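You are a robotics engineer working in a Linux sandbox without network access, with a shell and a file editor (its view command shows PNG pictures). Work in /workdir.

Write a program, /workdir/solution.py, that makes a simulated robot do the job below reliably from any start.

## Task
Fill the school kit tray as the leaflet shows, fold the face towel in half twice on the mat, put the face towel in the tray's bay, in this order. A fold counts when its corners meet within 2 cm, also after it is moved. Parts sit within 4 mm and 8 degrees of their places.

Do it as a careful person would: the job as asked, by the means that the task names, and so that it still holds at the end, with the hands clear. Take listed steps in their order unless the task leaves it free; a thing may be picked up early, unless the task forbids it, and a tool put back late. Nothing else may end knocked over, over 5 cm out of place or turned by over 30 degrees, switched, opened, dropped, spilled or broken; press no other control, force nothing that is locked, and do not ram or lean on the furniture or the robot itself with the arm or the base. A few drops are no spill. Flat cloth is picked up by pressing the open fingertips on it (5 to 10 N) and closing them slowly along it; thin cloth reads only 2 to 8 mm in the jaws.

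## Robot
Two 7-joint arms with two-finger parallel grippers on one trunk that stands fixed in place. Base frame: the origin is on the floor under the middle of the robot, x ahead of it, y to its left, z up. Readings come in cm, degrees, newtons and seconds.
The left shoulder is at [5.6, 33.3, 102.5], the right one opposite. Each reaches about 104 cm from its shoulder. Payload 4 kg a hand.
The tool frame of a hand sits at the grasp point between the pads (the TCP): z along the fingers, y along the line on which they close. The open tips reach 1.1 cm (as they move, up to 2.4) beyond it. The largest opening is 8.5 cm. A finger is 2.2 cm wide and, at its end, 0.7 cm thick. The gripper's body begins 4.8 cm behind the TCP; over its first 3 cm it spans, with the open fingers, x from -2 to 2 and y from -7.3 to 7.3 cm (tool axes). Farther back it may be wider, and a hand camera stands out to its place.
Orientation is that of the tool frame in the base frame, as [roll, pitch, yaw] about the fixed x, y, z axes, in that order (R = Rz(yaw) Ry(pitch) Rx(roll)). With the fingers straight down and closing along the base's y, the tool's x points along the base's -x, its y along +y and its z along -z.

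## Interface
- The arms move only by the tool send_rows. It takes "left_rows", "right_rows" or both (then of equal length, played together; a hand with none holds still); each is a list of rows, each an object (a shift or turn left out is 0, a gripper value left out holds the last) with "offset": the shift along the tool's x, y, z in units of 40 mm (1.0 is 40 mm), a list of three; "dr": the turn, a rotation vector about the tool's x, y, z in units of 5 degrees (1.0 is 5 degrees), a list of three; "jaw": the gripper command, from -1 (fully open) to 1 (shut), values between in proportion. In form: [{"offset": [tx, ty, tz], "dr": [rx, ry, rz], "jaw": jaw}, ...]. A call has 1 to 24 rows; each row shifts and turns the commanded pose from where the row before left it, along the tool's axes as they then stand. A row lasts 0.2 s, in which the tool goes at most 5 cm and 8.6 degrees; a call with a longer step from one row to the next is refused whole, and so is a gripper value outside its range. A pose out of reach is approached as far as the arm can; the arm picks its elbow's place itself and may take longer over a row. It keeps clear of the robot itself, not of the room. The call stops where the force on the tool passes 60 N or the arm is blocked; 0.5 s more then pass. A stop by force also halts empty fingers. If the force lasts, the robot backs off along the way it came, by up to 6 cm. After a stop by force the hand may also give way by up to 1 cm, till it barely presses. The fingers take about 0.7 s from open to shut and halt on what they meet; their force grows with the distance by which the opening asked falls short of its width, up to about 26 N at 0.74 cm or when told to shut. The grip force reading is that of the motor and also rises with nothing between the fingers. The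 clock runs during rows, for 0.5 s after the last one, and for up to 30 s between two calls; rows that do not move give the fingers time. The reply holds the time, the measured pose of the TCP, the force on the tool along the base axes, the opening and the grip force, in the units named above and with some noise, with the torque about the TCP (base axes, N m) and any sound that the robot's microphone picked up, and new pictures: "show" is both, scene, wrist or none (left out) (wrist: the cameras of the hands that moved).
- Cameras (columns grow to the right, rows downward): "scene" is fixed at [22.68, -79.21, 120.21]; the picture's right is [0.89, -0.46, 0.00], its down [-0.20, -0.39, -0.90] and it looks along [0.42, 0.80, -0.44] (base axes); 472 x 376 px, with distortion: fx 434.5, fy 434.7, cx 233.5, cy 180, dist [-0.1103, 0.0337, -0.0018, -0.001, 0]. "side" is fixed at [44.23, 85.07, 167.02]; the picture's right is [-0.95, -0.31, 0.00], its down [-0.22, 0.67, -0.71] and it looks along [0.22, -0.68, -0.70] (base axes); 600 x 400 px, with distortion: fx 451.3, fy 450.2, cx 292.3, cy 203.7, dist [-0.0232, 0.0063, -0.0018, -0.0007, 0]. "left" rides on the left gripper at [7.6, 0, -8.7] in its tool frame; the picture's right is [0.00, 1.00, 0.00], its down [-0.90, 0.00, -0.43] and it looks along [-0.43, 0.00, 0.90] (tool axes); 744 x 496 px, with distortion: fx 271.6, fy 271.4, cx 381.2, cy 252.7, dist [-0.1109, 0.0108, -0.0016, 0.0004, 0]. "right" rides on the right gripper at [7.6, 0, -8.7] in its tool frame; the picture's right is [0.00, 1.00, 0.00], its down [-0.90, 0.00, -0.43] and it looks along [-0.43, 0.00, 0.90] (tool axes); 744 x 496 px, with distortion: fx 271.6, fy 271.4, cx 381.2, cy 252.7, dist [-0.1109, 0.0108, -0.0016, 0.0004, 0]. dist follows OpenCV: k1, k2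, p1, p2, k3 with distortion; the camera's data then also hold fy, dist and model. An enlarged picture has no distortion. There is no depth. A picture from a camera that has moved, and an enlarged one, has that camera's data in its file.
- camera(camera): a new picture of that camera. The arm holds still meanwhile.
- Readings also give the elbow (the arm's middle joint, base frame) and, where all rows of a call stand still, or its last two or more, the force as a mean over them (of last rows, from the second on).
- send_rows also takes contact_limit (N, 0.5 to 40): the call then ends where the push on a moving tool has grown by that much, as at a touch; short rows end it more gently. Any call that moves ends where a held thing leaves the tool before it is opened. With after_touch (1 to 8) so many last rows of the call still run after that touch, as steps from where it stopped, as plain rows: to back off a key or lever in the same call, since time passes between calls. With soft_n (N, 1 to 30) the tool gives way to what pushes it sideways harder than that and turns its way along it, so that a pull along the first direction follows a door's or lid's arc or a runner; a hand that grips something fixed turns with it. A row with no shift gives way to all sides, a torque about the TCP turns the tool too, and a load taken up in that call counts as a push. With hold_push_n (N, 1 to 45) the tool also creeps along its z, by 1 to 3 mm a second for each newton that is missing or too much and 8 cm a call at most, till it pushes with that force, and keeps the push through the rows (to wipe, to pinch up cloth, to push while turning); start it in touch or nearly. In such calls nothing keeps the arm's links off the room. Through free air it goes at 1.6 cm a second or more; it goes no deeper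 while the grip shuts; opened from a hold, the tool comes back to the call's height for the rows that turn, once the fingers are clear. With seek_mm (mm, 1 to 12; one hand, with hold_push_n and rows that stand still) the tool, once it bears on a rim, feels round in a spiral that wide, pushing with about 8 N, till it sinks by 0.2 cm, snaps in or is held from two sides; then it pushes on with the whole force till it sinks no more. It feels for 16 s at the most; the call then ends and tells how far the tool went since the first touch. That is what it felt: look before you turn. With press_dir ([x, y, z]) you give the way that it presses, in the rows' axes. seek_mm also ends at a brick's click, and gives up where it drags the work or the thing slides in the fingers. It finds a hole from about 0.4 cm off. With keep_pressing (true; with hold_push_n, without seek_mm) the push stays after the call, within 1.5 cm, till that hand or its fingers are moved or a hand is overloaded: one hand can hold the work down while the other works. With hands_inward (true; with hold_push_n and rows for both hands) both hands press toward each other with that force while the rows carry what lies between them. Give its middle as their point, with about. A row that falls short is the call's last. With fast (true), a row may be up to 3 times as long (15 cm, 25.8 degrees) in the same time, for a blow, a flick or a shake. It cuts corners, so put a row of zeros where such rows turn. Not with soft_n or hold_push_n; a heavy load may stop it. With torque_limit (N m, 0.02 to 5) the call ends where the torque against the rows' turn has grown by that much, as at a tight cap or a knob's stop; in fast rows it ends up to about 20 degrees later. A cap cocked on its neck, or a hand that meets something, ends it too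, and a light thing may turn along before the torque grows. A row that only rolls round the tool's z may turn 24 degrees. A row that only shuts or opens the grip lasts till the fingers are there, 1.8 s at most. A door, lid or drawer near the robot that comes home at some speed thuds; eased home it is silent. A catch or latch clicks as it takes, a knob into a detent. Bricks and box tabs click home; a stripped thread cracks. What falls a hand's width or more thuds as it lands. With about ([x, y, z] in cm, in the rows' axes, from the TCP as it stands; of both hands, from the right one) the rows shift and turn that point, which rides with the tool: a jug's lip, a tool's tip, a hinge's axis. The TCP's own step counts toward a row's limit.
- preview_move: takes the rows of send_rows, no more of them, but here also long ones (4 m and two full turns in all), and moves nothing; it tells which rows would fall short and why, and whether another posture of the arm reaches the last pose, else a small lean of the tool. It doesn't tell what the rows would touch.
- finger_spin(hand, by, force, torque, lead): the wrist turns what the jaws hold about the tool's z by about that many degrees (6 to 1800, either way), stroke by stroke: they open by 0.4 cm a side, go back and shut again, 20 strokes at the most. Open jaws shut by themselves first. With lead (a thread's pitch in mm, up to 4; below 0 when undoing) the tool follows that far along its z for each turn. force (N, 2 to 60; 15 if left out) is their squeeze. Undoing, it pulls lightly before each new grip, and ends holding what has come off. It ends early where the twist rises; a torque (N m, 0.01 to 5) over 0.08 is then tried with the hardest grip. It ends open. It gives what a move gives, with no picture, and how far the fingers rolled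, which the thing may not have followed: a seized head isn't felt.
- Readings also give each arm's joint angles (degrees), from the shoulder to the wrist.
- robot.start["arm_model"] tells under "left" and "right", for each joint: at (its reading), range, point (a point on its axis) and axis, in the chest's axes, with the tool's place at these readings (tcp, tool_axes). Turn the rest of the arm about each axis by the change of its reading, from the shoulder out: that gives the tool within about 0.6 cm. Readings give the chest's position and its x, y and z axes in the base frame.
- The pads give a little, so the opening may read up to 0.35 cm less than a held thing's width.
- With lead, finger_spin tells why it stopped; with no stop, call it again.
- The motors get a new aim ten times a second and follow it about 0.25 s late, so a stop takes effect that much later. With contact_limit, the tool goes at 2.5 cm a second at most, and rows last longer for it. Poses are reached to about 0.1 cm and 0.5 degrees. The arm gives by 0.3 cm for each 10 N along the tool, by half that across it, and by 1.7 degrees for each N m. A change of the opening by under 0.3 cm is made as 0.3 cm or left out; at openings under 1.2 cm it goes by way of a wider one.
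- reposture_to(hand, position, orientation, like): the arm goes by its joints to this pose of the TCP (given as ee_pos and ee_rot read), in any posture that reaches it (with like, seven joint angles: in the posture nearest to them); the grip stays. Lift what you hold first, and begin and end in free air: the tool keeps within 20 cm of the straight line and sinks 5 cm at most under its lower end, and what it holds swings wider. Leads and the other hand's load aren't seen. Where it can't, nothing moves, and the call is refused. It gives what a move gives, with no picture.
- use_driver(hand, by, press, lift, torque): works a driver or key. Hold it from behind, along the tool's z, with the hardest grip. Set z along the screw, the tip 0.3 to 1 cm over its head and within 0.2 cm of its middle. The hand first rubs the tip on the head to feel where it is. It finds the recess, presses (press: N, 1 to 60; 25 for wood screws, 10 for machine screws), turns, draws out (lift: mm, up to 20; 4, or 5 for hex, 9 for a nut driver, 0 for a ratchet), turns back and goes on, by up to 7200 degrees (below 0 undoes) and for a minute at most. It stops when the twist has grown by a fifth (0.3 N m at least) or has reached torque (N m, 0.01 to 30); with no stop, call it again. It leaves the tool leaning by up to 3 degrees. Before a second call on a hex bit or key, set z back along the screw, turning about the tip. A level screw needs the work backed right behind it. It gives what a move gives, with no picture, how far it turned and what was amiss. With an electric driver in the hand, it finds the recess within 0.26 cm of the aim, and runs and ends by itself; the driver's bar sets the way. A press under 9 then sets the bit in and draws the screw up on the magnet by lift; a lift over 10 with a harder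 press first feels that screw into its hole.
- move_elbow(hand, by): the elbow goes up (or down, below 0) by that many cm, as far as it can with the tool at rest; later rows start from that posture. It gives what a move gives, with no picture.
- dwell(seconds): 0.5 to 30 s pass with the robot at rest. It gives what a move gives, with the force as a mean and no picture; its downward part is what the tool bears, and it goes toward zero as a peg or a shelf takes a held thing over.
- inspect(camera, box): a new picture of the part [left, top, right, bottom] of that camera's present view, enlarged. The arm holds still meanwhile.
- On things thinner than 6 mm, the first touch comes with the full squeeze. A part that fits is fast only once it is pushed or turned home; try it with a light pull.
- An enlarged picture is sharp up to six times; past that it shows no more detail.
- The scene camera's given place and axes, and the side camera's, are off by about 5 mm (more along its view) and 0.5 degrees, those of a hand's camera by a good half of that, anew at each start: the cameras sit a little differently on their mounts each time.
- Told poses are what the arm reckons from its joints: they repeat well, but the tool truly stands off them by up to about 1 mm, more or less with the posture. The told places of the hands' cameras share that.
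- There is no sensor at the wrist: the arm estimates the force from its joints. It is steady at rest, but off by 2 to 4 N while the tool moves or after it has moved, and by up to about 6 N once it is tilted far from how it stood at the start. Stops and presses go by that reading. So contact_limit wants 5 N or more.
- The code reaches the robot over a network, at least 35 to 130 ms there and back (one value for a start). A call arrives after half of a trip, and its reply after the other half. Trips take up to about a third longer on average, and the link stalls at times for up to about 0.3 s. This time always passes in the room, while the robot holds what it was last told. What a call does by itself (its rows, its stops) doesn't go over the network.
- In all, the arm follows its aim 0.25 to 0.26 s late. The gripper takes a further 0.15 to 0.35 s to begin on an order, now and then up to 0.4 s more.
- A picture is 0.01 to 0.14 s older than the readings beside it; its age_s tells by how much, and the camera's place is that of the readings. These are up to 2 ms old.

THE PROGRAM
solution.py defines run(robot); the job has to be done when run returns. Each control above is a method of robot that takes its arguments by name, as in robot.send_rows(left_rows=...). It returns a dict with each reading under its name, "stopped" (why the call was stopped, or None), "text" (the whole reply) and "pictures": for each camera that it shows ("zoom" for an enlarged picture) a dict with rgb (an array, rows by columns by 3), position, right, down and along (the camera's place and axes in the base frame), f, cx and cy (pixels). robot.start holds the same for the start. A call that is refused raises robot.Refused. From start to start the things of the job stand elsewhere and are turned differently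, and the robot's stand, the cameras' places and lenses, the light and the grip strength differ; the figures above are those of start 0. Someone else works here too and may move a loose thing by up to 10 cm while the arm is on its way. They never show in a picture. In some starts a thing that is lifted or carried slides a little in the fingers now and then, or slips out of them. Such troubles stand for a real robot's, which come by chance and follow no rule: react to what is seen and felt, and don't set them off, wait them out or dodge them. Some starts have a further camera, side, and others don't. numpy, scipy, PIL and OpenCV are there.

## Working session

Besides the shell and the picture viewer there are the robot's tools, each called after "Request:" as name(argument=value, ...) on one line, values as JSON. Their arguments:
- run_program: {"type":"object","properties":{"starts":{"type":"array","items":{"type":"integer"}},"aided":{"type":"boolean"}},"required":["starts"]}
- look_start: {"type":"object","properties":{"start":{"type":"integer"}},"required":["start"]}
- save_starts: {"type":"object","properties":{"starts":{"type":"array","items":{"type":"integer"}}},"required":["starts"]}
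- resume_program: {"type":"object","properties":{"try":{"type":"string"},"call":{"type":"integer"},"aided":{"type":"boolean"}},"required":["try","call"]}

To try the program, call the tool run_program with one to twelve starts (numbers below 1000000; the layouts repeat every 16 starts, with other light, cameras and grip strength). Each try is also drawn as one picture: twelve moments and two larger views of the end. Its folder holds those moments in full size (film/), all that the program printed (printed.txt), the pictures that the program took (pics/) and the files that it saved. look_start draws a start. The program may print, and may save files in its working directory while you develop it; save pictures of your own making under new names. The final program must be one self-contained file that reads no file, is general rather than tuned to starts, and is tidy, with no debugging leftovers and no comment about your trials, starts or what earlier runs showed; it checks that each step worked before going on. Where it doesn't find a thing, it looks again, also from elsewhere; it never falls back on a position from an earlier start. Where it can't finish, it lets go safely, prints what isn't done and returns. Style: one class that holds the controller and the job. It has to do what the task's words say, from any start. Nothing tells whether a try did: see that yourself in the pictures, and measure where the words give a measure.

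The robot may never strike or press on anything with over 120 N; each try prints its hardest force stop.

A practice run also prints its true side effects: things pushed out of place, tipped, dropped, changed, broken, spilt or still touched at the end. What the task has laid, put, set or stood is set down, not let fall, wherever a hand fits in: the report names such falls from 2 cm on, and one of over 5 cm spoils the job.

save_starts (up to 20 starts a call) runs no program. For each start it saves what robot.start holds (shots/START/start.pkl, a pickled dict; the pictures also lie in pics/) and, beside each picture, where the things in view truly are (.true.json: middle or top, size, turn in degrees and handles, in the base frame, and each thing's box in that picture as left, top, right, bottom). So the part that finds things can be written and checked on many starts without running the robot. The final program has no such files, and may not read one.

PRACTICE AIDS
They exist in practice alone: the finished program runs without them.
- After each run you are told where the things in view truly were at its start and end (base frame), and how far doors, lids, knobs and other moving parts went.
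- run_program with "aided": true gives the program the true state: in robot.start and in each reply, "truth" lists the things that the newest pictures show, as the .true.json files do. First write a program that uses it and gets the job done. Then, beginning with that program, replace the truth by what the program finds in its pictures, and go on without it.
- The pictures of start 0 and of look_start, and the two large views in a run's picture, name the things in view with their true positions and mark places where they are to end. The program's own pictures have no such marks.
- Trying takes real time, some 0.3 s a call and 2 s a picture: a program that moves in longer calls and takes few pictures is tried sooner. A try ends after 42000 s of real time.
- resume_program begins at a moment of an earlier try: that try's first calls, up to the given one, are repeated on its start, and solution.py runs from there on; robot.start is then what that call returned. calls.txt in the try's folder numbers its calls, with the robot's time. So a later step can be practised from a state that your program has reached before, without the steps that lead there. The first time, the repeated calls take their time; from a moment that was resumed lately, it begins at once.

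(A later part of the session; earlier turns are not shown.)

View /workdir/v/m.png

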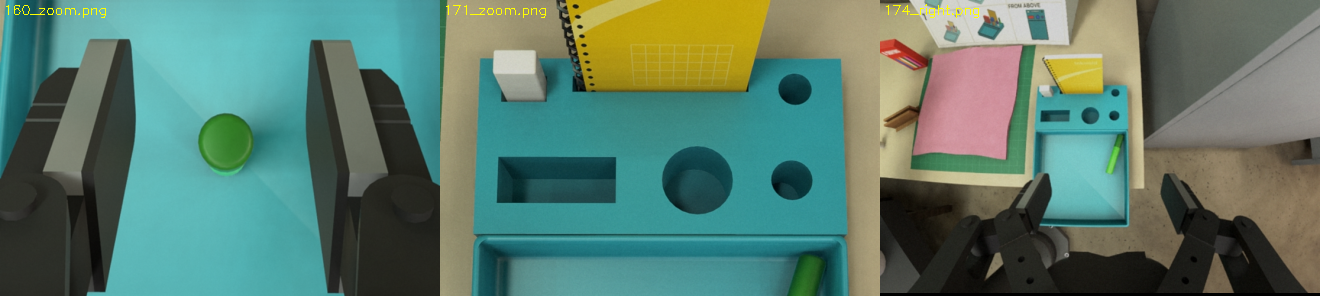

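```bash
cd /workdir; wc -l src/*.py; cat src/e_parts.py
```

```text
     1 src/_q.py
   294 src/a_head.py
   268 src/a_see.py
    68 src/aid1.py
   184 src/b_move.py
   276 src/c_see.py
   140 src/d_plan.py
    47 src/dev.py
   106 src/dev2.py
   256 src/e_parts.py
   339 src/f_towel.py
     6 src/x0.py
    24 src/x1.py
    33 src/x10.py
     7 src/x11.py
     7 src/x12.py
     7 src/x13.py
     7 src/x14.py
    31 src/x2.py
     9 src/x3.py
    15 src/x4.py
    61 src/x5.py
    50 src/x6.py
    60 src/x7.py
    58 src/x8.py
    74 src/x9.py
     4 src/z_run.py
  2432 total

    # ------------------------------------------------------------------ filling the tray

    def find_bench(self):
        """Finds the tray, whose first place gives the bench its frame, and calibrates the cameras over it."""
        for azimuth in (0, 40, -40):
            self.move({hand: Pose(np.array([46, 28 * SIDE[hand], 107.]), tool(azimuth, 25)) for hand in HANDS}, width=8.5)
            if self.locate_tray([self.look(hand) for hand in HANDS]):
                break
        else:
            raise Failed('the tray is not to be seen')
        self.bench = self.tray
        for hand in ('right', 'left'):
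            self.park(OTHER[hand])
            self.calibrate(hand)
        self.measure_tray('left')
        self.bench = self.tray

    def shift_tray(self, goal):
        """Slides the tray to a pose, holding the front wall of its bay; slowly, so that the parts do not rock."""
        def wall(tray, side):
            return tray @ Pose(np.array([-14.8, 0, 1.4 + tip(0)]), tool(90 * side))

        _, (hand, side) = cheapest((strain(hand, wall(self.tray, side)) + strain(hand, wall(goal, side)), (hand, side))
                                   for hand in HANDS for side in (-1, 1))
        self.park(OTHER[hand])
        for _ in range(4):
            self.travel(hand, wall(self.tray, side).shifted(14 * UP), width=2.6)
            self.measure_tray(hand)
            if norm(self.tray.p - goal.p) < 1.5 and angle_between(self.tray, goal) < 5:
                return
            self.travel(hand, wall(self.tray, side).shifted(3 * UP))
            if not self.move({hand: wall(self.tray, side)}, contact_limit=12):
                continue
            self.grip(hand, 0)
            if self.width(hand) > .1:
                self.follow({hand: self.line(hand, self.pose(hand), wall(goal, side), .24, .5)})
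                self.set_tray(goal)
            self.grip(hand, 2.6)
        raise Failed('the tray does not slide')

    def hover(self, hand, pose):
        """A pose right over another, from which the hand looks without touching anything."""
        tops = [where.apply(part_points(part, 50.))[:, 2].max() for part, where in self.places.items()
                if norm((where.p - pose.p)[:2]) < 20]
        return self.within_reach(hand, self.raised(hand, pose.shifted(2 * UP), max(tops + [TABLE + 8]) + 1.5))

    def check_bench(self, hand):
        """Makes sure that the loose parts in a hand's view are still where they were seen."""
        view = self.look(hand)
        for part, pose in self.places.items():
            shape = part_shape(part)
            if part not in self.seated and len(shape.edges(pose, view, self.in_sight(part))) > len(shape.points) / 5 \
                    and norm((pose.p - self.pose(hand).p)[:2]) < 20 \
                    and self.fit_part(part, pose, [view], (.25, .25, .1, .5, .5, 3))[1] < .25:
                raise Moved(part)

    def take(self, part, leg):
        """Looks at a part from close by, takes it and lifts it off."""
        hand, grip = leg.hand, leg.grip
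        likeness = self.places[part].inverse() @ leg.source
        self.travel(hand, self.hover(hand, self.taking_pose(leg.source, grip)), width=self.opening(grip, True))
        self.check_bench(hand)
        view = self.look(hand, self.places[part].apply(part_points(part, 50.) * [1.6, 1.2, 1]))
        tilt = .3 if self.places[part].R[2, 2] > .99 else 2
        where, support = self.fit_part(part, self.places[part], [view], (.3, .3, .08, tilt, tilt, .1 if part.round and tilt < 1 else 4))
        if support < .45 or angle_between(where, self.places[part]) > 20:
            raise Moved(part)
        self.places[part] = where
        goal, here = self.taking_pose(where @ likeness, grip), self.pose(hand)
        level = self.within_reach(hand, Pose(at(goal.p, here.p[2]), goal.R))
        near = goal.shifted(3.6 * UP)
        self.move({hand: level}, 1.)
        arrived = self.follow({hand: self.line(hand, level, near, 1.)}, contact_limit=20) and self.move({hand: goal}, .5, contact_limit=12)
        if not arrived and norm(self.pose(hand).p - goal.p) > .5:
            self.rise(hand, 4)
            self.shunned.append((hand, goal))
            raise Failed('the hand met something on its way to the ' + part.name)
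        self.grip(hand, grip.width - .7)
        if abs(self.width(hand) - grip.width + .15) > .45:
            self.grip(hand, self.opening(grip, True))
            self.rise(hand, 4)
            raise Failed('the jaws missed the ' + part.name)
        del self.places[part]
        self.held[hand] = part, grip
        self.rise(hand, 4 if part is NOTEBOOK else 1.5, .8)

    def holding(self, hand, where):
        """The pose of a hand that puts the part that it holds at a pose."""
        return where @ self.held[hand][1].tool

    def let_go(self, hand):
        part, grip = self.held.pop(hand)
        self.places[part] = self.pose(hand) @ grip.tool.inverse()
        self.grip(hand, self.opening(grip, False))
        self.rise(hand, 3.6)

    def stand_down(self, hand, where):
        """Sets the held part down on a level surface."""
        self.travel(hand, self.holding(hand, where).shifted(4 * UP))
        self.watch(OTHER[hand])
        self.measure_held(hand, False)
        self.move({hand: self.holding(hand, where).shifted(.8 * UP)}, 1.)
        self.move({hand: self.holding(hand, where)}, .2, contact_limit=8)
        self.let_go(hand)

    def pass_on(self, giver, where, grip):
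        """Passes the held notebook to the other hand."""
        taker = OTHER[giver]
        self.travel(giver, self.holding(giver, where))
        self.watch(taker)
        self.measure_held(giver, False)
        self.move({giver: self.holding(giver, where)}, 1.)
        goal = where @ grip.tool
        back = goal.shifted(-6 * goal.R[:, 2])
        self.travel(taker, back.shifted(-8 * SIDE[giver] * Y), width=3.)
        if not (self.move({taker: back}, 2.) and self.move({taker: goal}, contact_limit=12)):
            self.move({taker: back}, 2.)
            raise Failed('the hands do not meet')
        self.grip(taker, 0)
        if self.width(taker) < .25:
            self.grip(taker, 3.)
            self.move({taker: back}, 2.)
            raise Failed('the jaws missed the notebook')
        self.held[taker] = self.held.pop(giver)[0], grip
        self.grip(giver, 3.)
        here = self.pose(giver)
        clear = here.shifted(-6 * here.R[:, 2])
        self.follow({giver: self.line(giver, here, clear, 1.5) + self.line(giver, clear, clear.shifted(8 * SIDE[giver] * Y))})

    def insert(self, hand, likeness):
        """Lowers the held part into its socket, and sees that it has entered before it goes all the way.

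        The notebook goes in corner first, and is drawn to that end of its slot before it is set upright.
        """
        part, depth = self.held[hand][0], TRAY_HEIGHT - FLOOR
        end = np.sign((likeness @ self.held[hand][1].tool).p[1]) * (part is NOTEBOOK)
        corner = place(0, end * part.size[1] / 2)

        def over(tray, height, aside=(0, 0), slide=0., tilt=0.):
            tilting = corner @ Pose(end * slide * Y, turn(X, -end * tilt)) @ corner.inverse()
            return self.holding(hand, self.seat(part, tray) @ place(*aside, height) @ tilting @ likeness)

        self.travel(hand, over(self.tray, depth + 2.5))
        self.watch(OTHER[hand])
        for aside in [(0, 0)] + sorted(itertools.product((0, -.13, .13, -.25, .25), (0,) if end else (0, -.16, .16)), key=norm):
            tray = self.measure_held(hand, True)
            self.move({hand: over(tray, depth + 1.2, aside, -.5, 5)}, 1.)
            self.move({hand: over(tray, depth + .4, aside, -.5, 5)}, .4)
            entered = self.move({hand: over(tray, depth - (.55 if end else .9), aside, -.5, 5)}, .2, contact_limit=8)
            if entered and end:
                self.follow({hand: [over(tray, depth - down, aside, slide, tilt) for down, slide, tilt in (
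                    (.55, -.1, 5), (.55, .3, 5), (.55, .3, 3.5), (.55, .3, 2), (.6, .3, 1), (.7, .2, 0), (.9, 0, 0))]}, contact_limit=10)
            tray = self.measure_held(hand, True)
            foot = self.seat(part, tray).inverse() @ self.pose(hand) @ self.held[hand][1].tool.inverse()
            if foot.apply(part_points(part, 50.))[:, 2].min() < depth - .5 and foot.p[2] < depth - .35 and foot.R[2, 2] > .997:
                self.move({hand: over(tray, .05)}, .4, contact_limit=10)
                self.let_go(hand)
                return self.check_seat(part, hand)
            self.rise(hand, 2.5)
        raise Failed('the %s does not enter its socket' % part.name)

    def check_seat(self, part, hand):
        """Looks with both hands whether a part stands on the floor of its socket."""
        self.move({hand: self.within_reach(hand, self.pose(hand).shifted(3 * UP))})
        points = np.vstack([self.seat(part).apply(part_points(part, 50.)), self.tray.apply(BLOCK.points)])
        views = [self.look(each, points) for each in (hand, OTHER[hand])]
        for view in views:
            seen, support = self.fit_tray(self.tray, view)
            view.pose = self.tray @ seen.inverse() @ view.pose if support > .4 else view.pose
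        seated, support = self.fit_seated(part, views)
        if not seated or support < .4:
            raise Moved(part)
        self.seated.append(part)
        self.set_tray(self.tray)

    def right_notebook(self):
        """Sets the notebook upright if it has come to lean in its slot."""
        for _ in range(2):
            view = self.look(self.check_tray(), self.seat(NOTEBOOK).apply(part_points(NOTEBOOK, 50.)))
            seat, others = self.seat(NOTEBOOK), self.in_sight(NOTEBOOK)
            pose, support = fit(part_shape(NOTEBOOK), seat, seat @ place(z=1.5), (.05, .15, .05, .2, 3, .2), [view], others)
            if support < .4 or angle_between(pose, seat) < 2:
                return
            holds = list(itertools.product(HANDS, self.grips(NOTEBOOK, False)))
            ends = self.best_ends(NOTEBOOK, holds, seat, self.obstacles(self.tray, self.places, NOTEBOOK), False)
            cost, hold = cheapest((cost, holds[i]) for i, (cost, _) in ends.items())
            if cost > 100:
                return
            hand, grip = hold
            self.park(OTHER[hand])
            self.travel(hand, self.hover(hand, seat @ grip.tool), width=3.3)
            if self.move({hand: seat @ grip.tool}, contact_limit=8):
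                self.grip(hand, grip.width - .3)
                self.grip(hand, 2.)
            self.rise(hand, 4)

    def put_in(self, part):
        _, legs = self.plan(part, self.tray, self.places)
        if legs is None:
            raise Failed('no hand can take the ' + part.name)
        for leg, following in zip(legs, legs[1:] + [None]):
            self.park(OTHER[leg.hand])
            if leg.hand not in self.held:
                self.take(part, leg)
            if following is None:
                self.insert(leg.hand, self.seat(part).inverse() @ leg.target)
            elif part is NOTEBOOK:
                self.pass_on(leg.hand, leg.target, following.grip)
            else:
                self.stand_down(leg.hand, leg.target)

    def empty_hands(self):
        """Sets down in the bay whatever a hand still holds."""
        for hand, (part, grip) in list(self.held.items()):
            with contextlib.suppress(Failed):
                self.park(OTHER[hand])
                pose = self.pose(hand)
                points = (pose @ grip.tool.inverse()).apply(part_points(part, 50.))
                self.travel(hand, pose.shifted(self.tray.apply(BAY + 4.5 * UP) - at(points.mean(0), points[:, 2].min())))
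                self.move({hand: self.pose(hand).shifted(-4.3 * UP)}, .3, contact_limit=6)
            if hand in self.held:
                self.let_go(hand)
                self.astray[part] = middle(part, self.places[part])

    def fill_tray(self):
        self.find_loose_parts()
        self.shift_tray(self.bench @ place(-PULL))
        for part in LEAFLET_ORDER:
            troubles, self.shunned = [], []
            while part not in self.seated:
                try:
                    self.recover(troubles)
                    if part not in self.seated:
                        self.put_in(part)
                except Failed as trouble:
                    troubles.append(trouble)
                    if len(troubles) > 7:
                        raise
        self.right_notebook()
        self.shift_tray(self.bench)

    def recover(self, troubles):
        """Finds anew what failed steps may have moved; after two failures in a row a held part is set down."""
        if troubles and isinstance(troubles[-1], Moved):
            part = troubles[-1].part
            self.astray[part] = middle(part, self.places[part])
        for hand, (part, grip) in list(self.held.items()):
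            if self.width(hand) < grip.width - .5 or isinstance(troubles[-1], Slipped):
                self.astray[part] = at(self.pose(hand).p, TABLE)
                del self.held[hand]
        if len(troubles) % 2 == 0 and NOTEBOOK in self.seated:
            self.empty_hands()
        if troubles:
            self.check_tray()
        self.find_strays()
```

```bash
cd /workdir; cat src/d_plan.py
```

```text
    # ------------------------------------------------------------------ choosing grips

    def seat(self, part, tray=None):
        return (tray or self.tray) @ place(*part.socket, FLOOR)

    def obstacles(self, tray, places, without):
        """What a hand has to keep clear of, as (points, wanted gap) for each thing; the cabinet comes first."""
        rim, block = (box_points((low, -10, 0), (high, 10, TRAY_HEIGHT), 1.) for low, high in ((-15, 5), (5, 15)))
        rim, block = rim[(np.abs(rim[:, :2] - BAY[:2]).max(1) > 9.5) & (rim[:, 2] > 1)], block[block[:, 2] > 1]
        leaflet = box_points((0, 1, 0), (0, 61, 29), 2.5) @ turn(Y, 30).T + LEAFLET[0, 0] * X
        cabinet = box_points(*CABINET, 3.)
        things = [(self.bench.apply(cabinet), 3.), (self.bench.apply(leaflet), 1.5), (tray.apply(rim), .8), (tray.apply(block), .3)]
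        if self.stand:
            things.append((self.stand.apply(box_points((-2.2, -5.3, 0), (2.2, 5.3, 3), 1.)), 1.2))
        return things + [(pose.apply(part_points(part)), 1.2) for part, pose in places.items() if part is not without]

    @staticmethod
    def grips(part, lying):
        """The ways to hold a part by its upper end; one that lies also by its middle, the fingertips short of its far side."""
        found = []
        depths = (1.9,) if part is ERASER else (3.,) if part is NOTEBOOK else (3.2, 2.2)
        sides = (0,) if part.round else (90, 270) if part is NOTEBOOK else (0, 90, 180, 270)
        leans = (-45, -30, -15, 0, 10, 20, 27, 35, 42, 50, 60) + (-120, -100, -75, 75, 100, 120) * lying
        amidships = [(azimuth, lean, part.size[2] / 2 + 1.1) for azimuth in sides for lean in (-90, 90) if lying]
        for azimuth, lean, depth in list(itertools.product(sides, leans, depths)) + amidships:
            width, breadth, R = part.size[azimuth % 180 == 0], part.size[azimuth % 180 > 0], tool(azimuth, lean)
            sine, cosine = abs(R[2, 0]), abs(R[2, 2])
            beyond = min(1.2 * sine, breadth / 2 - .15 - 1.1 * cosine) if lying and abs(lean) > 40 else 1.2 * sine
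            ends = (part.size[2] - depth + 1.1 * sine) * UP + beyond * flat(R[:, 2])
            for aside in (-2.9, 2.9) if part is NOTEBOOK else (0,):
                if aside * R[1, 2] <= 1e-6:
                    pose = Pose(ends + aside * Y - tip(width) * R[:, 2], R)
                    cost = (lean / 40) ** 2 + 2 * abs(depths[0] - depth) + width / 3
                    skews = (0, -1, 1, -1.6, 1.6) if part is NOTEBOOK else (0,)
                    found += [Grip(pose, width, lean, skew, cost + 10 * abs(skew)) for skew in skews]
        return found

    @staticmethod
    def taking_pose(source, grip):
        """Where the hand goes to take a part; a skew grip leans toward one face to gain reach."""
        pose = source @ grip.tool
        toward = grip.skew * np.sign(grip.tool.R[1, 2])
        return Pose(pose.p, source.R @ rz(7 * toward) @ turn(Y, -3 * grip.skew) @ grip.tool.R) if grip.skew else pose

    @staticmethod
    def opening(grip, taking):
        return min(8.5, grip.width + (1.6 if taking else .7))

    def grip_cost(self, hand, grip, where, things, taking):
        """How awkward and how tight it is for a hand to take or leave a part at a pose."""
        pose = self.taking_pose(where, grip) if taking else where @ grip.tool
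        cost, width = strain(hand, pose), self.opening(grip, taking)
        if cost == np.inf:
            return cost
        middles, halves = hand_boxes(width)
        if (pose.apply(middles)[:, 2] - halves @ np.abs(pose.R[2]) < TABLE + np.where(middles[:, 2] > -3, .05, 1.5)).any():
            return np.inf
        for points, wanted in things:
            gap = hand_gap(pose, width, points)
            cost += 8 * above(-gap, -wanted, wanted) + 100 * (gap < .15)
        return cost + sum(15 + 50 * (angle_between(pose, failed) < 25) for which, failed in self.shunned
                          if which == hand and norm((pose.p - failed.p)[:2]) < 4)

    @staticmethod
    def alike(part, pose):
        """The poses in which a part looks and fits the same."""
        turns = range(0, 360, 15) if part.round else (0, 180) if part is CRAYONS else (0,)
        return [pose @ place(yaw=angle) for angle in turns]

    def best_ends(self, part, holds, pose, things, taking):
        """For each hold (hand, grip) that works, the best of a part's like poses: {number: (cost, pose)}."""
        ends = {i: cheapest((self.grip_cost(*hold, where, things, taking), where) for where in self.alike(part, pose))
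                for i, hold in enumerate(holds) if taking or not hold[1].skew}
        return {i: end for i, end in ends.items() if end[0] < np.inf}

    def plan(self, part, tray, places):
        """The best way for a part to its socket, as (cost, legs), with as few changes of grip as will do."""
        things = self.obstacles(tray, places, part)
        lying = part in places and bool(places[part].R[2, 2] < .7)
        holds = list(itertools.product(HANDS, self.grips(part, lying)))
        if self.held:
            holds += [(hand, grip._replace(skew=0)) for hand, (_, grip) in self.held.items()]
            ways = {len(holds) - 1: (0, [Leg(*holds[-1], None, None)])}
        else:
            ways = {i: (cost + holds[i][1].cost, [Leg(*holds[i], where, None)])
                    for i, (cost, where) in self.best_ends(part, holds, places[part], things, True).items()}
        leaves = self.best_ends(part, holds, self.seat(part, tray), things, False)
        best = np.inf, None
        for good_enough in (8, 30, np.inf):
            best = cheapest([best] + [(cost + leaves[i][0] + above(abs(holds[i][1].lean - 8), 12, 10), ending(legs, leaves[i][1]))
                                      for i, (cost, legs) in ways.items() if i in leaves])
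            if best[0] <= good_enough:
                return best
            ways = self.handovers(ways, holds) if part is NOTEBOOK else self.stopovers(ways, holds, part, tray, things, lying)

    def stopovers(self, ways, holds, part, tray, things, lying):
        """Carries ways on by setting the part down in the bay, or on a free spot of the bench, and taking it anew."""
        everything = np.vstack([points for points, _ in things])
        free = [spot for spot in (self.bench @ place(u, v) for v in (57, 64, 72, 80) for u in (-13, -6))
                if norm(everything[:, :2] - spot.p[:2]).min() > 6.5]
        spots = [(0, tray @ place(-4, 1.5, FLOOR))] + [(3, spot) for spot in free[:1]]
        rests = [place(yaw=yaw) for yaw in range(0, 1 if part.round else 180 if part is CRAYONS else 360, 15)]
        rests += [place(yaw=yaw) @ stance.shifted(-part.size[2] / 2 * X) for stance in stances(part)[1:] * lying for yaw in range(0, 360, 45)]
        longer = {}
        for (extra, spot), rest in itertools.product(spots, rests):
            near = [thing for thing in things if norm(thing[0] - spot.p).min() < 22]
            stops = self.alike(part, spot @ rest)
            arrival = np.inf, None
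            for (cost, legs), stop in itertools.product(sorted(ways.values(), key=lambda way: way[0]), stops):
                if cost < arrival[0]:
                    arrival = cheapest([arrival, (cost + self.grip_cost(*legs[-1][:2], stop, near, False), ending(legs, stop))])
            for (i, (hand, grip)), stop in itertools.product(enumerate(holds), stops):
                cost, known = arrival[0] + extra + SECOND_GRIP + grip.cost, longer.get(i, (np.inf,))[0]
                if cost < known:
                    cost += self.grip_cost(hand, grip, stop, near, True)
                    if cost < known:
                        longer[i] = cost, arrival[1] + [Leg(hand, grip, stop, None)]
        return longer

    def handovers(self, ways, holds):
        """Carries ways on by passing the notebook from hand to hand in the air."""
        meetings = [self.bench @ place(-8, v, 6, yaw) for v in (22, 32) for yaw in range(0, 360, 15)]
        strains = np.array([[strain(hand, meeting @ grip.tool) for meeting in meetings] for hand, grip in holds])
        across = np.array([meeting.R[1] for meeting in meetings])
        longer = {}
        for i, (cost, legs) in sorted(ways.items(), key=lambda item: item[1][0]):
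            giver, first = holds[i]
            points = first.tool.apply(hand_points(first.width, 2.5))
            for j, (taker, second) in enumerate(holds):
                apart = across @ (second.tool.R[:, 2] - first.tool.R[:, 2]) * SIDE[giver]
                effort = cost + SECOND_GRIP + second.cost + strains[i] + strains[j] + above(-apart, -.8, .25)
                known = longer.get(j, (np.inf,))[0]
                if giver == taker or second.skew or effort.min() >= known:
                    continue
                gap = min(hand_gap(second.tool.shifted(-back * second.tool.R[:, 2]), 3.5, points) for back in (0, 3, 6))
                total, meeting = effort.min() + above(-gap, -2.5, 1), meetings[effort.argmin()]
                if gap > 1 and total < known:
                    longer[j] = total, ending(legs, meeting) + [Leg(taker, second, meeting, None)]
        return longer
```

```bash
cd /workdir; cat src/f_towel.py src/z_run.py
```

```text
    # ------------------------------------------------------------------ folding the towel

    @staticmethod
    def patches(view, height):
        """The outlines of the patches of towel in a view, the largest first, taken to lie at a height over the table."""
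        mask = cv2.morphologyEx(view.colours['pink'].astype(np.uint8), cv2.MORPH_OPEN, np.ones((2, 2)), anchor=(0, 0))
        pieces = sorted(cv2.findContours(mask, cv2.RETR_EXTERNAL, cv2.CHAIN_APPROX_NONE)[0], key=cv2.contourArea, reverse=True)
        if not pieces or cv2.contourArea(pieces[0]) < 800:
            raise Failed('the towel is not to be seen')
        return [view.on_level(piece[:, 0].astype(float), TABLE + height) - height * UP for piece in pieces if cv2.contourArea(piece) > 60]

    def look_down(self, point):
        """A picture of the bench round a point, from the nearer hand."""
        over = Pose(at(point - 16 * self.bench.R[:, 0], TABLE + 25), self.bench.R @ tool(0, 28))
        hand = self.free_hand(over)
        self.travel(hand, self.within_reach(hand, over), width=8.5)
        return self.look(hand)

    def see_towel(self, around, height, size, state):
        """Finds the towel, turned nearly as `around`, and makes sure that it has the size of a state: (view, outline, pose)."""
        point = around.p
        for aside in (0, 6 * Y, -6 * Y):
            view = self.look_down(point + aside)
            outline = self.patches(view, height)[0]
            (x, y), _, angle = cv2.minAreaRect(outline[:, :2].astype(np.float32))
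            cloth = place(x, y, TABLE, heading(around.R[:, 0]) + wrap(angle - heading(around.R[:, 0]), 90))
            if np.abs(np.ptp(cloth.local(outline), axis=0)[:2] - size).max() < 2.5:
                return view, outline, cloth
            point = cloth.p
        raise Failed('the towel does not lie ' + state)

    def see_halved(self, around):
        return self.see_towel(around, 1., (TOWEL + 1.2, TOWEL / 2 + .6), 'folded in half')[1:]

    def see_folded(self, around):
        """A view of the twice folded towel, its frame (x from the four corners across it) and where those corners lie."""
        view, outline, cloth = self.see_towel(around @ place(yaw=45), 1.8, TOWEL / 2 + .8, 'folded twice')
        return view, cloth @ place(yaw=-45), self.corner(outline, cloth, -1, 1)

    @staticmethod
    def corner(outline, frame, x, y):
        """Where the outermost edges of the layers meet; the signs x and y tell the corner in a frame."""
        points = frame.local(outline) * [x, y, 1]
        near = points[norm(points - points[points[:, :2].sum(1).argmax()]) < 2.8]
        return frame.apply(near.max(0) * [x, y, 1])

    def see_outline(self, hand, point, height):
        """The outline of the towel that lies round a point, from where a hand stands."""
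        view = self.look(hand)
        outline = np.vstack([np.zeros((0, 3))] + [patch for patch in self.patches(view, height) if norm(patch - point).min() < 3.5])
        fingers = hand_shape(round(self.width(hand), 1), 1.)  # they mirror the towel's colour
        return outline[~fingers.hides(self.pose(hand), view.pose.p, outline + height * UP, .15)]

    def corner_near(self, outline, frame, x, y, expected, tolerance):
        near = outline[norm(outline - expected) < 7]
        if not len(near) or norm(self.corner(near, frame, x, y) - expected) > tolerance:
            raise Failed('the towel is not where it was')
        return self.corner(near, frame, x, y)

    def see_corner(self, hand, frame, x, y, expected, height, tolerance):
        """Finds a corner of the towel from where a hand stands; x and y tell which one in a frame."""
        return self.corner_near(self.see_outline(hand, expected, height), frame, x, y, expected, tolerance)

    def stance(self, hand, frames, lean, azimuths=(-90, 90), width=3.):
        """The best tool axes for fingertips that ride in a frame which takes several poses: (cost, axes)."""
        things = self.obstacles(self.tray, self.places, None)
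        options = []
        for azimuth in azimuths:
            poses = [fingertips(frame.p, frame.R @ tool(azimuth, lean), 0) for frame in frames]
            cost = sum(strain(hand, pose) for pose in poses) + abs(lean) / 8
            if cost < np.inf:
                cost += sum(above(-hand_gap(pose, width, thing), -1, .3) for pose in poses for thing, _ in things)
            options.append((cost, tool(azimuth, lean)))
        return cheapest(options)

    def pinch(self, spots, layers):
        """Presses open fingertips on the towel and closes them along it; spots are the poses of the touch."""
        for height in (3, 0):
            goals = {hand: fingertips(spot.p + (layers * .55 + height) * UP, spot.R, PINCH) for hand, spot in spots.items()}
            if not self.move(goals, width=PINCH):
                raise Failed('a hand is held up on its way to the towel')
        rows = [{}] * 3 + [{'jaw': jaw(opening)} for opening in np.linspace(PINCH, 0, 5)[1:]]
        down = -next(iter(spots.values())).R[2]
        self.on_cloth = list(spots)
        self.call('send_rows', **{hand + '_rows': rows for hand in spots}, hold_push_n=7, press_dir=down.tolist())
        self.check_layers(layers)

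    def check_layers(self, layers, share=1.):
        if min(map(self.width, self.on_cloth)) < share * LEAST_WIDTH[layers]:
            raise Slipped('not all layers of the towel are in the fingers')

    def carry(self, holds, corners, step=1.8):
        """Moves pinched cloth along a broken line of (x, y, z, yaw); holds are the fingertips' poses in the moving frame."""
        corners = np.array(corners)
        corners[:, 3] = np.unwrap(corners[:, 3], period=360)
        frames = [place(*values) for values in polyline(corners, step)]
        paths = {hand: [self.within_reach(hand, fingertips(*(frame @ hold), 0)) for frame in frames] for hand, hold in holds.items()}
        if not self.follow(paths):
            raise Failed('the arms cannot carry the towel there')

    @contextlib.contextmanager
    def lifted(self, holds, corners, layers):
        """Lifts pinched cloth along a broken line, and lays it back as it was if that or the look that follows fails."""
        gone = 2
        try:
            self.carry(holds, corners[:2])
            self.check_layers(layers, .85)
            gone = len(corners)
            self.carry(holds, corners[1:])
            self.check_layers(layers, .7)
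            yield
        except Failed:
            back = place(*corners[0]) @ place(-1.5, 0, .8)
            self.carry(holds, corners[1:gone][::-1] + way(back, (0, 0, 0)))
            raise

    def release(self, width):
        hands, self.on_cloth = self.on_cloth, []
        self.call('send_rows', **{hand + '_rows': [{'jaw': jaw(width)}] for hand in hands})
        self.move({hand: self.within_reach(hand, self.pose(hand).shifted(5 * UP)) for hand in hands}, 1.4)

    def plan_first_fold(self, cloth, span):
        """Chooses the edge to lift: the fold's frame, each hand's side in it, how far the edge is drawn, and the tools' axes."""
        options = []
        for frame, lean in itertools.product((cloth, cloth @ place(yaw=90)), (20, 28, 35)):
            sides = {hand: SIDE[hand] * np.sign(frame.R[1, 1]) for hand in HANDS}
            top = frame.local(self.bench.apply(MAT))[0] - 20
            stances = {hand: self.stance(hand, [frame @ place(x, side * span, z) for x, z in ((-13.5, 0), (top, 13), (top + 17, 4))], lean)
                       for hand, side in sides.items()}
            options.append((sum(cost for cost, _ in stances.values()), (frame, sides, top, {hand: R for hand, (_, R) in stances.items()})))
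        cost, plan = cheapest(options)
        if cost == np.inf:
            raise Failed('the hands do not reach the towel')
        return plan

    def first_fold(self):
        """Lays one edge of the open towel on the opposite one, a hand at each corner.

        Returns the halved towel's frame, whose x is the way of the second fold, and the side of its open edges.
        """
        mat, inset = self.bench @ place(*MAT), np.array([1.6, 1.2, 0])
        span = TOWEL / 2 - inset[1] - .25
        _, outline, cloth = self.see_towel(mat, .45, TOWEL + .8, 'open')
        frame, sides, top, axes = self.plan_first_fold(cloth, span)
        onward = -np.sign(frame.local(self.tray.apply(BAY))[1] - frame.local(mat.p)[1])
        corners = {hand: self.corner(outline, frame, -1, side) for hand, side in sides.items()}
        for hand in HANDS:
            self.travel(hand, self.within_reach(hand, fingertips(corners[hand] + 9 * UP, frame.R @ axes[hand], PINCH)), width=PINCH)
            self.elbow_up(hand, 2)
        corners = {hand: self.see_corner(hand, frame, -1, side, corners[hand], .5, 1.5) for hand, side in sides.items()}
        edge = between(corners, sides)
        self.pinch({hand: Pose(corners[hand] + edge.R @ (inset * [1, -side, 0]), edge.R @ axes[hand]) for hand, side in sides.items()}, 1)

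        frame = Pose(frame.p, edge.R)
        start = frame.local(edge.p) + inset[0] * X
        aside = start[1] + np.clip(frame.local(mat.apply(-1.5 * Y))[1] - start[1], -2, 2)
        rise = way(frame, start + .2 * UP, start + [-1, 0, 5], (top, aside, 13), (top + 3.5, aside, 12.5), (top + 6.5, aside, 8.5))
        with self.lifted({hand: Pose(side * span * Y, axes[hand]) for hand, side in sides.items()}, rise, 1):
            corners = {hand: self.see_corner(hand, frame, 1, side, frame.apply([top + 21, aside + side * TOWEL / 2, 0]), .6, 5)
                       for hand, side in sides.items()}
        # What the jaws have gathered unrolls as they open; they gather more where the fingers point into the cloth.
        flaps = {hand: 3.05 - .3 * np.sign(side * axes[hand][1, 2]) for hand, side in sides.items()}
        lead = 1.05 * onward + .3  # the inner layer gains on the outer one in the second fold, so it starts behind
        end = between({hand: corners[hand] - flaps[hand] * frame.R[:, 0] for hand in HANDS}, sides) @ place(0, lead)
        slack = {hand: Pose(side * (span - .3) * Y, axes[hand]) for hand, side in sides.items()}
        self.carry(slack, rise[-1:] + way(end, (-5, 0, 5.5), (-2, 0, 3.5), (0, 0, 1.5)), 1.4)
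        self.release(3.)
        self.move({hand: self.within_reach(hand, self.pose(hand).shifted([0, 5 * SIDE[hand], 6])) for hand in HANDS})
        return end @ place(-3.5, 0, 0, 90 * onward), -onward

    def second_fold(self, around, open_side):
        """Lays one end of the halved towel on the other, holding the middle of that end; returns the folded towel's frame."""
        outline, frame = self.see_halved(around)
        across = -open_side * 7.4
        start, end = (self.corner(outline, frame, x, open_side) for x in (-1, 1))
        points = [start + frame.R @ [2, across, 0], frame.p + 12 * UP, end + frame.R @ [-4, across, 3]]
        frames = [Pose(point, frame.R) for point in points]
        # The jaws take both layers best where the fingers point toward the open edges.
        cost, (hand, axes) = cheapest((cost + 20 * (axes[1, 2] * open_side < 0), (hand, axes))
                                      for hand in HANDS for azimuth in (-90, 90) for lean in (-20, -10, 10, 20, 28, 35)
                                      for cost, axes in [self.stance(hand, frames, lean, [azimuth])])
        if cost == np.inf:
            raise Failed('the hands do not reach the towel')
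        self.park(OTHER[hand])
        self.travel(hand, self.within_reach(hand, fingertips(points[0] + frame.R @ [15, 0, 10], frame.R @ axes, 0)), width=1.3)
        before = self.see_corner(hand, frame, 1, open_side, end, 1.1, 2)
        self.move({hand: self.within_reach(hand, fingertips(points[0] + 10 * UP, frame.R @ axes, PINCH))}, width=PINCH)
        outline = self.see_outline(hand, start, .6)
        spot = Pose(self.corner_near(outline, frame, -1, open_side, start, 2), frame.R) @ place(0, across)
        inset, tilt = next(self.scoops)
        inset += min((x for x, y, _ in spot.local(outline) if abs(y) < 1.1 and abs(x) < 3), default=0)  # the end need not be straight
        spot = spot @ place(inset)
        holds = {hand: Pose(np.zeros(3), axes)}
        self.pinch({hand: spot @ Pose(np.zeros(3), turn(Y, -tilt) @ axes)}, 2)

        rise = way(spot, (0, 0, .5), (.5, 0, 5), (6, 0, 10.5), (12, 0, 12), (15, 0, 10))
        with self.lifted(holds, rise, 2):
            view, behind = self.look(hand), spot.apply(box_points((0, -7, .4), (5, 7, .5), 1.))
            if view.read(view.colours['pink'].astype(np.float32), view.project(behind)[None]).mean() > .1:
                raise Failed('a layer of the towel has stayed behind')
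            end = Pose(self.see_corner(hand, frame, 1, open_side, end, 1.1, 5), frame.R)
        gathered = end.local(before)[0]
        end = end @ place(.15 - inset - .9 * gathered, across + .4 * open_side)
        self.carry(holds, rise[-1:] + way(end, (-3.5, 0, 7), (-1.2, 0, 4.5), (0, 0, 2.5)), 1.4)
        self.release(3.5)
        return end @ place(-4, 0, 0, 180 + 45 * open_side)

    # ------------------------------------------------------------------ putting the towel in the bay

    def front_edge(self, view):
        """A frame like the bench's, on the edge where the bright table top ends."""
        offsets = np.arange(FRONT_EDGE - 6, FRONT_EDGE + 6, .05)
        centre = self.bench.local(view.pose.p)[1]
        grid = self.bench.apply([[(u, centre + v, 0) for u in offsets] for v in range(-24, 25, 2)])
        light = np.median(view.read(view.rgb.sum(2, np.float32), view.project(grid)), 0)
        return self.bench @ place(offsets[ndimage.gaussian_filter1d(light, 4, order=1).argmax()])

    def slide(self, *poses):
        """Slides the folded towel from its pose through others, pressing the open fingertips on its middle."""
        frames = [pose.shifted(2 * UP) for start, end in zip(poses, poses[1:]) for pose in [start] + arc(start, end, 6, 30)]
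        cost, (hand, axes) = cheapest((cost, (hand, axes)) for hand in HANDS for lean in (0, 12, 24)
                                      for cost, axes in [self.stance(hand, frames, lean, range(0, 360, 15), 6.)])
        if cost == np.inf:
            raise Failed('the hands do not reach the towel')
        self.park(OTHER[hand])
        self.travel(hand, self.within_reach(hand, fingertips(poses[0].p + 6 * UP, poses[0].R @ axes, 6)), width=6)
        self.move({hand: fingertips(poses[0].p + 2.2 * UP, poses[0].R @ axes, 6)}, 2.)
        for start, end in zip(poses, poses[1:]):
            held = start.inverse() @ self.pose(hand)
            rows = [{}] * 3 + self.rows(hand, [frame @ held for frame in arc(start, end, 1.5, 7.5)])
            self.call('send_rows', **{hand + '_rows': rows[:24]}, hold_push_n=8, press_dir=(-axes[2]).tolist())
        with contextlib.suppress(Slipped):  # cloth that bulges between the fingers counts as held
            self.move({hand: self.pose(hand).shifted(2 * UP)}, 1., width=6.5)
        self.rise(hand, 4, 2.)

    def plan_stowing(self, edge):
        """Chooses the hand, the spot on the table's edge, the tool's axes, and the frame in the bay to lay the towel along."""
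        options = []
        for hand, v, side, lean, yaw in itertools.product(HANDS, (24, 29, 34), (-90, 90), (-30, -20, -10, 0, 10), (-45, 45)):
            spot, axes, bay = edge @ place(0, v), tool(side, lean), self.tray @ place(*BAY, yaw)
            cost = np.mean([strain(hand, tilted(frame, x, z, min(tilt, 55), width, axes))
                            for frame, keys in ((spot, REACHING + CLAMPING[-1:] + LIFTING), (bay, LAYING + LEAVING)) for x, z, tilt, width in keys])
            options.append((cost + (lean / 40) ** 2, (hand, spot, axes, bay)))
        cost, plan = cheapest(options)
        if cost == np.inf:
            raise Failed('no hand can take the towel to the bay')
        return plan

    def overhang(self, cloth, corner, spot):
        """Slides the folded towel till its four corners stand out over the table's edge; returns the spot where they do."""
        for _ in range(4):
            beyond, aside, _ = spot.local(corner)
            if abs(beyond + OVERHANG) < .8 and abs(aside) < 4 and angle_between(cloth, spot) < 12:
                return spot @ place(0, aside)
            goal = spot @ place(norm(cloth.p - corner) - OVERHANG)
            self.slide(cloth, *[Pose((goal @ place(6)).p, cloth.R)] * int(goal.local(cloth.p)[0] > 8), goal)
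            _, cloth, corner = self.see_folded(goal)
            self.folded = cloth
        raise Failed('the towel does not slide')

    def stow(self):
        """Clamps all four corners of the folded towel at the table's edge, and lays the towel in the bay."""
        self.check_tray()
        view, cloth, corner = self.see_folded(self.folded)
        if np.abs(self.tray.local(cloth.p)[:2]).max() < 15:
            return
        hand, spot, axes, bay = self.plan_stowing(self.front_edge(view))
        spot = self.overhang(cloth, corner, spot)
        reaching, clamping, lifting = ([tilted(spot, *key, axes) for key in keys] for keys in (REACHING, CLAMPING, LIFTING))
        laying, leaving = ([tilted(bay, *key, axes) for key in keys] for keys in (LAYING, LEAVING))
        self.park(OTHER[hand])
        self.travel(hand, reaching[0], width=8.5)
        try:
            self.sweep(hand, reaching[1:], 1.3)
            self.sweep(hand, clamping, 1.3, width=[opening for *_, opening in CLAMPING])
            self.grip(hand, 0)
            self.on_cloth = [hand]
            self.check_layers(4)
        except Failed:
            self.on_cloth = []
            self.sweep(hand, [reaching[-1], reaching[1], reaching[0]], 1.3, width=8.5)
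            raise
        self.sweep(hand, lifting + laying[:1], 2.)
        self.check_layers(1)
        self.sweep(hand, laying[1:], 1.3)
        self.on_cloth = []
        self.sweep(hand, leaving[:1], .5, width=LEAVING[0][3])
        self.sweep(hand, leaving[1:], 1.3)
        self.folded = bay

    def check_bay(self):
        _, cloth, _ = self.see_folded(self.folded)
        if np.abs(self.tray.local(cloth.p) - BAY).max() > (BAY_SIZE - TOWEL / 2) / 2 + .5:
            raise Failed('the towel does not lie within the bay')

    # ------------------------------------------------------------------ the job

    def put_towel_down(self):
        """Lowers the hands that hold the towel to the bench, and opens them."""
        if self.on_cloth:
            with contextlib.suppress(Failed):
                self.move({hand: Pose(at(self.pose(hand).p, min(self.pose(hand).p[2], TABLE + 5)), self.pose(hand).R)
                           for hand in self.on_cloth}, contact_limit=8)
            self.release(3.5)

    def persist(self, step, *arguments):
        """Runs a step with the towel; after a failure the hands let go, and the step begins anew with a fresh look."""
        for _ in range(3):
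            with contextlib.suppress(Failed):
                return step(*arguments)
            self.put_towel_down()
        return step(*arguments)

    def clear_up(self):
        """Lets go of everything, leaves the tray where it stood and takes the hands away."""
        steps = [self.put_towel_down, self.empty_hands] + [functools.partial(self.park, hand) for hand in HANDS]
        if self.bench and norm(self.tray.p - self.bench.p) > 4:
            steps.insert(2, functools.partial(self.shift_tray, self.bench))
        for step in steps:
            with contextlib.suppress(Failed, self.robot.Refused):
                step()

    def work(self):
        to_do = ['fill the tray', 'fold the towel', 'put the towel in the bay']
        try:
            self.find_bench()
            self.fill_tray()
            to_do.pop(0)
            self.folded = self.persist(self.second_fold, *self.persist(self.first_fold))
            self.see_folded(self.folded)
            to_do.pop(0)
            self.persist(self.stow)
            self.check_bay()
        except (Failed, self.robot.Refused) as trouble:
            print('Not done: %s (%s).' % ('; '.join(to_do), trouble))
        else:
            print('Done: the tray is filled, and the towel lies folded in its bay.')
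        self.clear_up()


def run(robot):
    KitPacker(robot).work()
```

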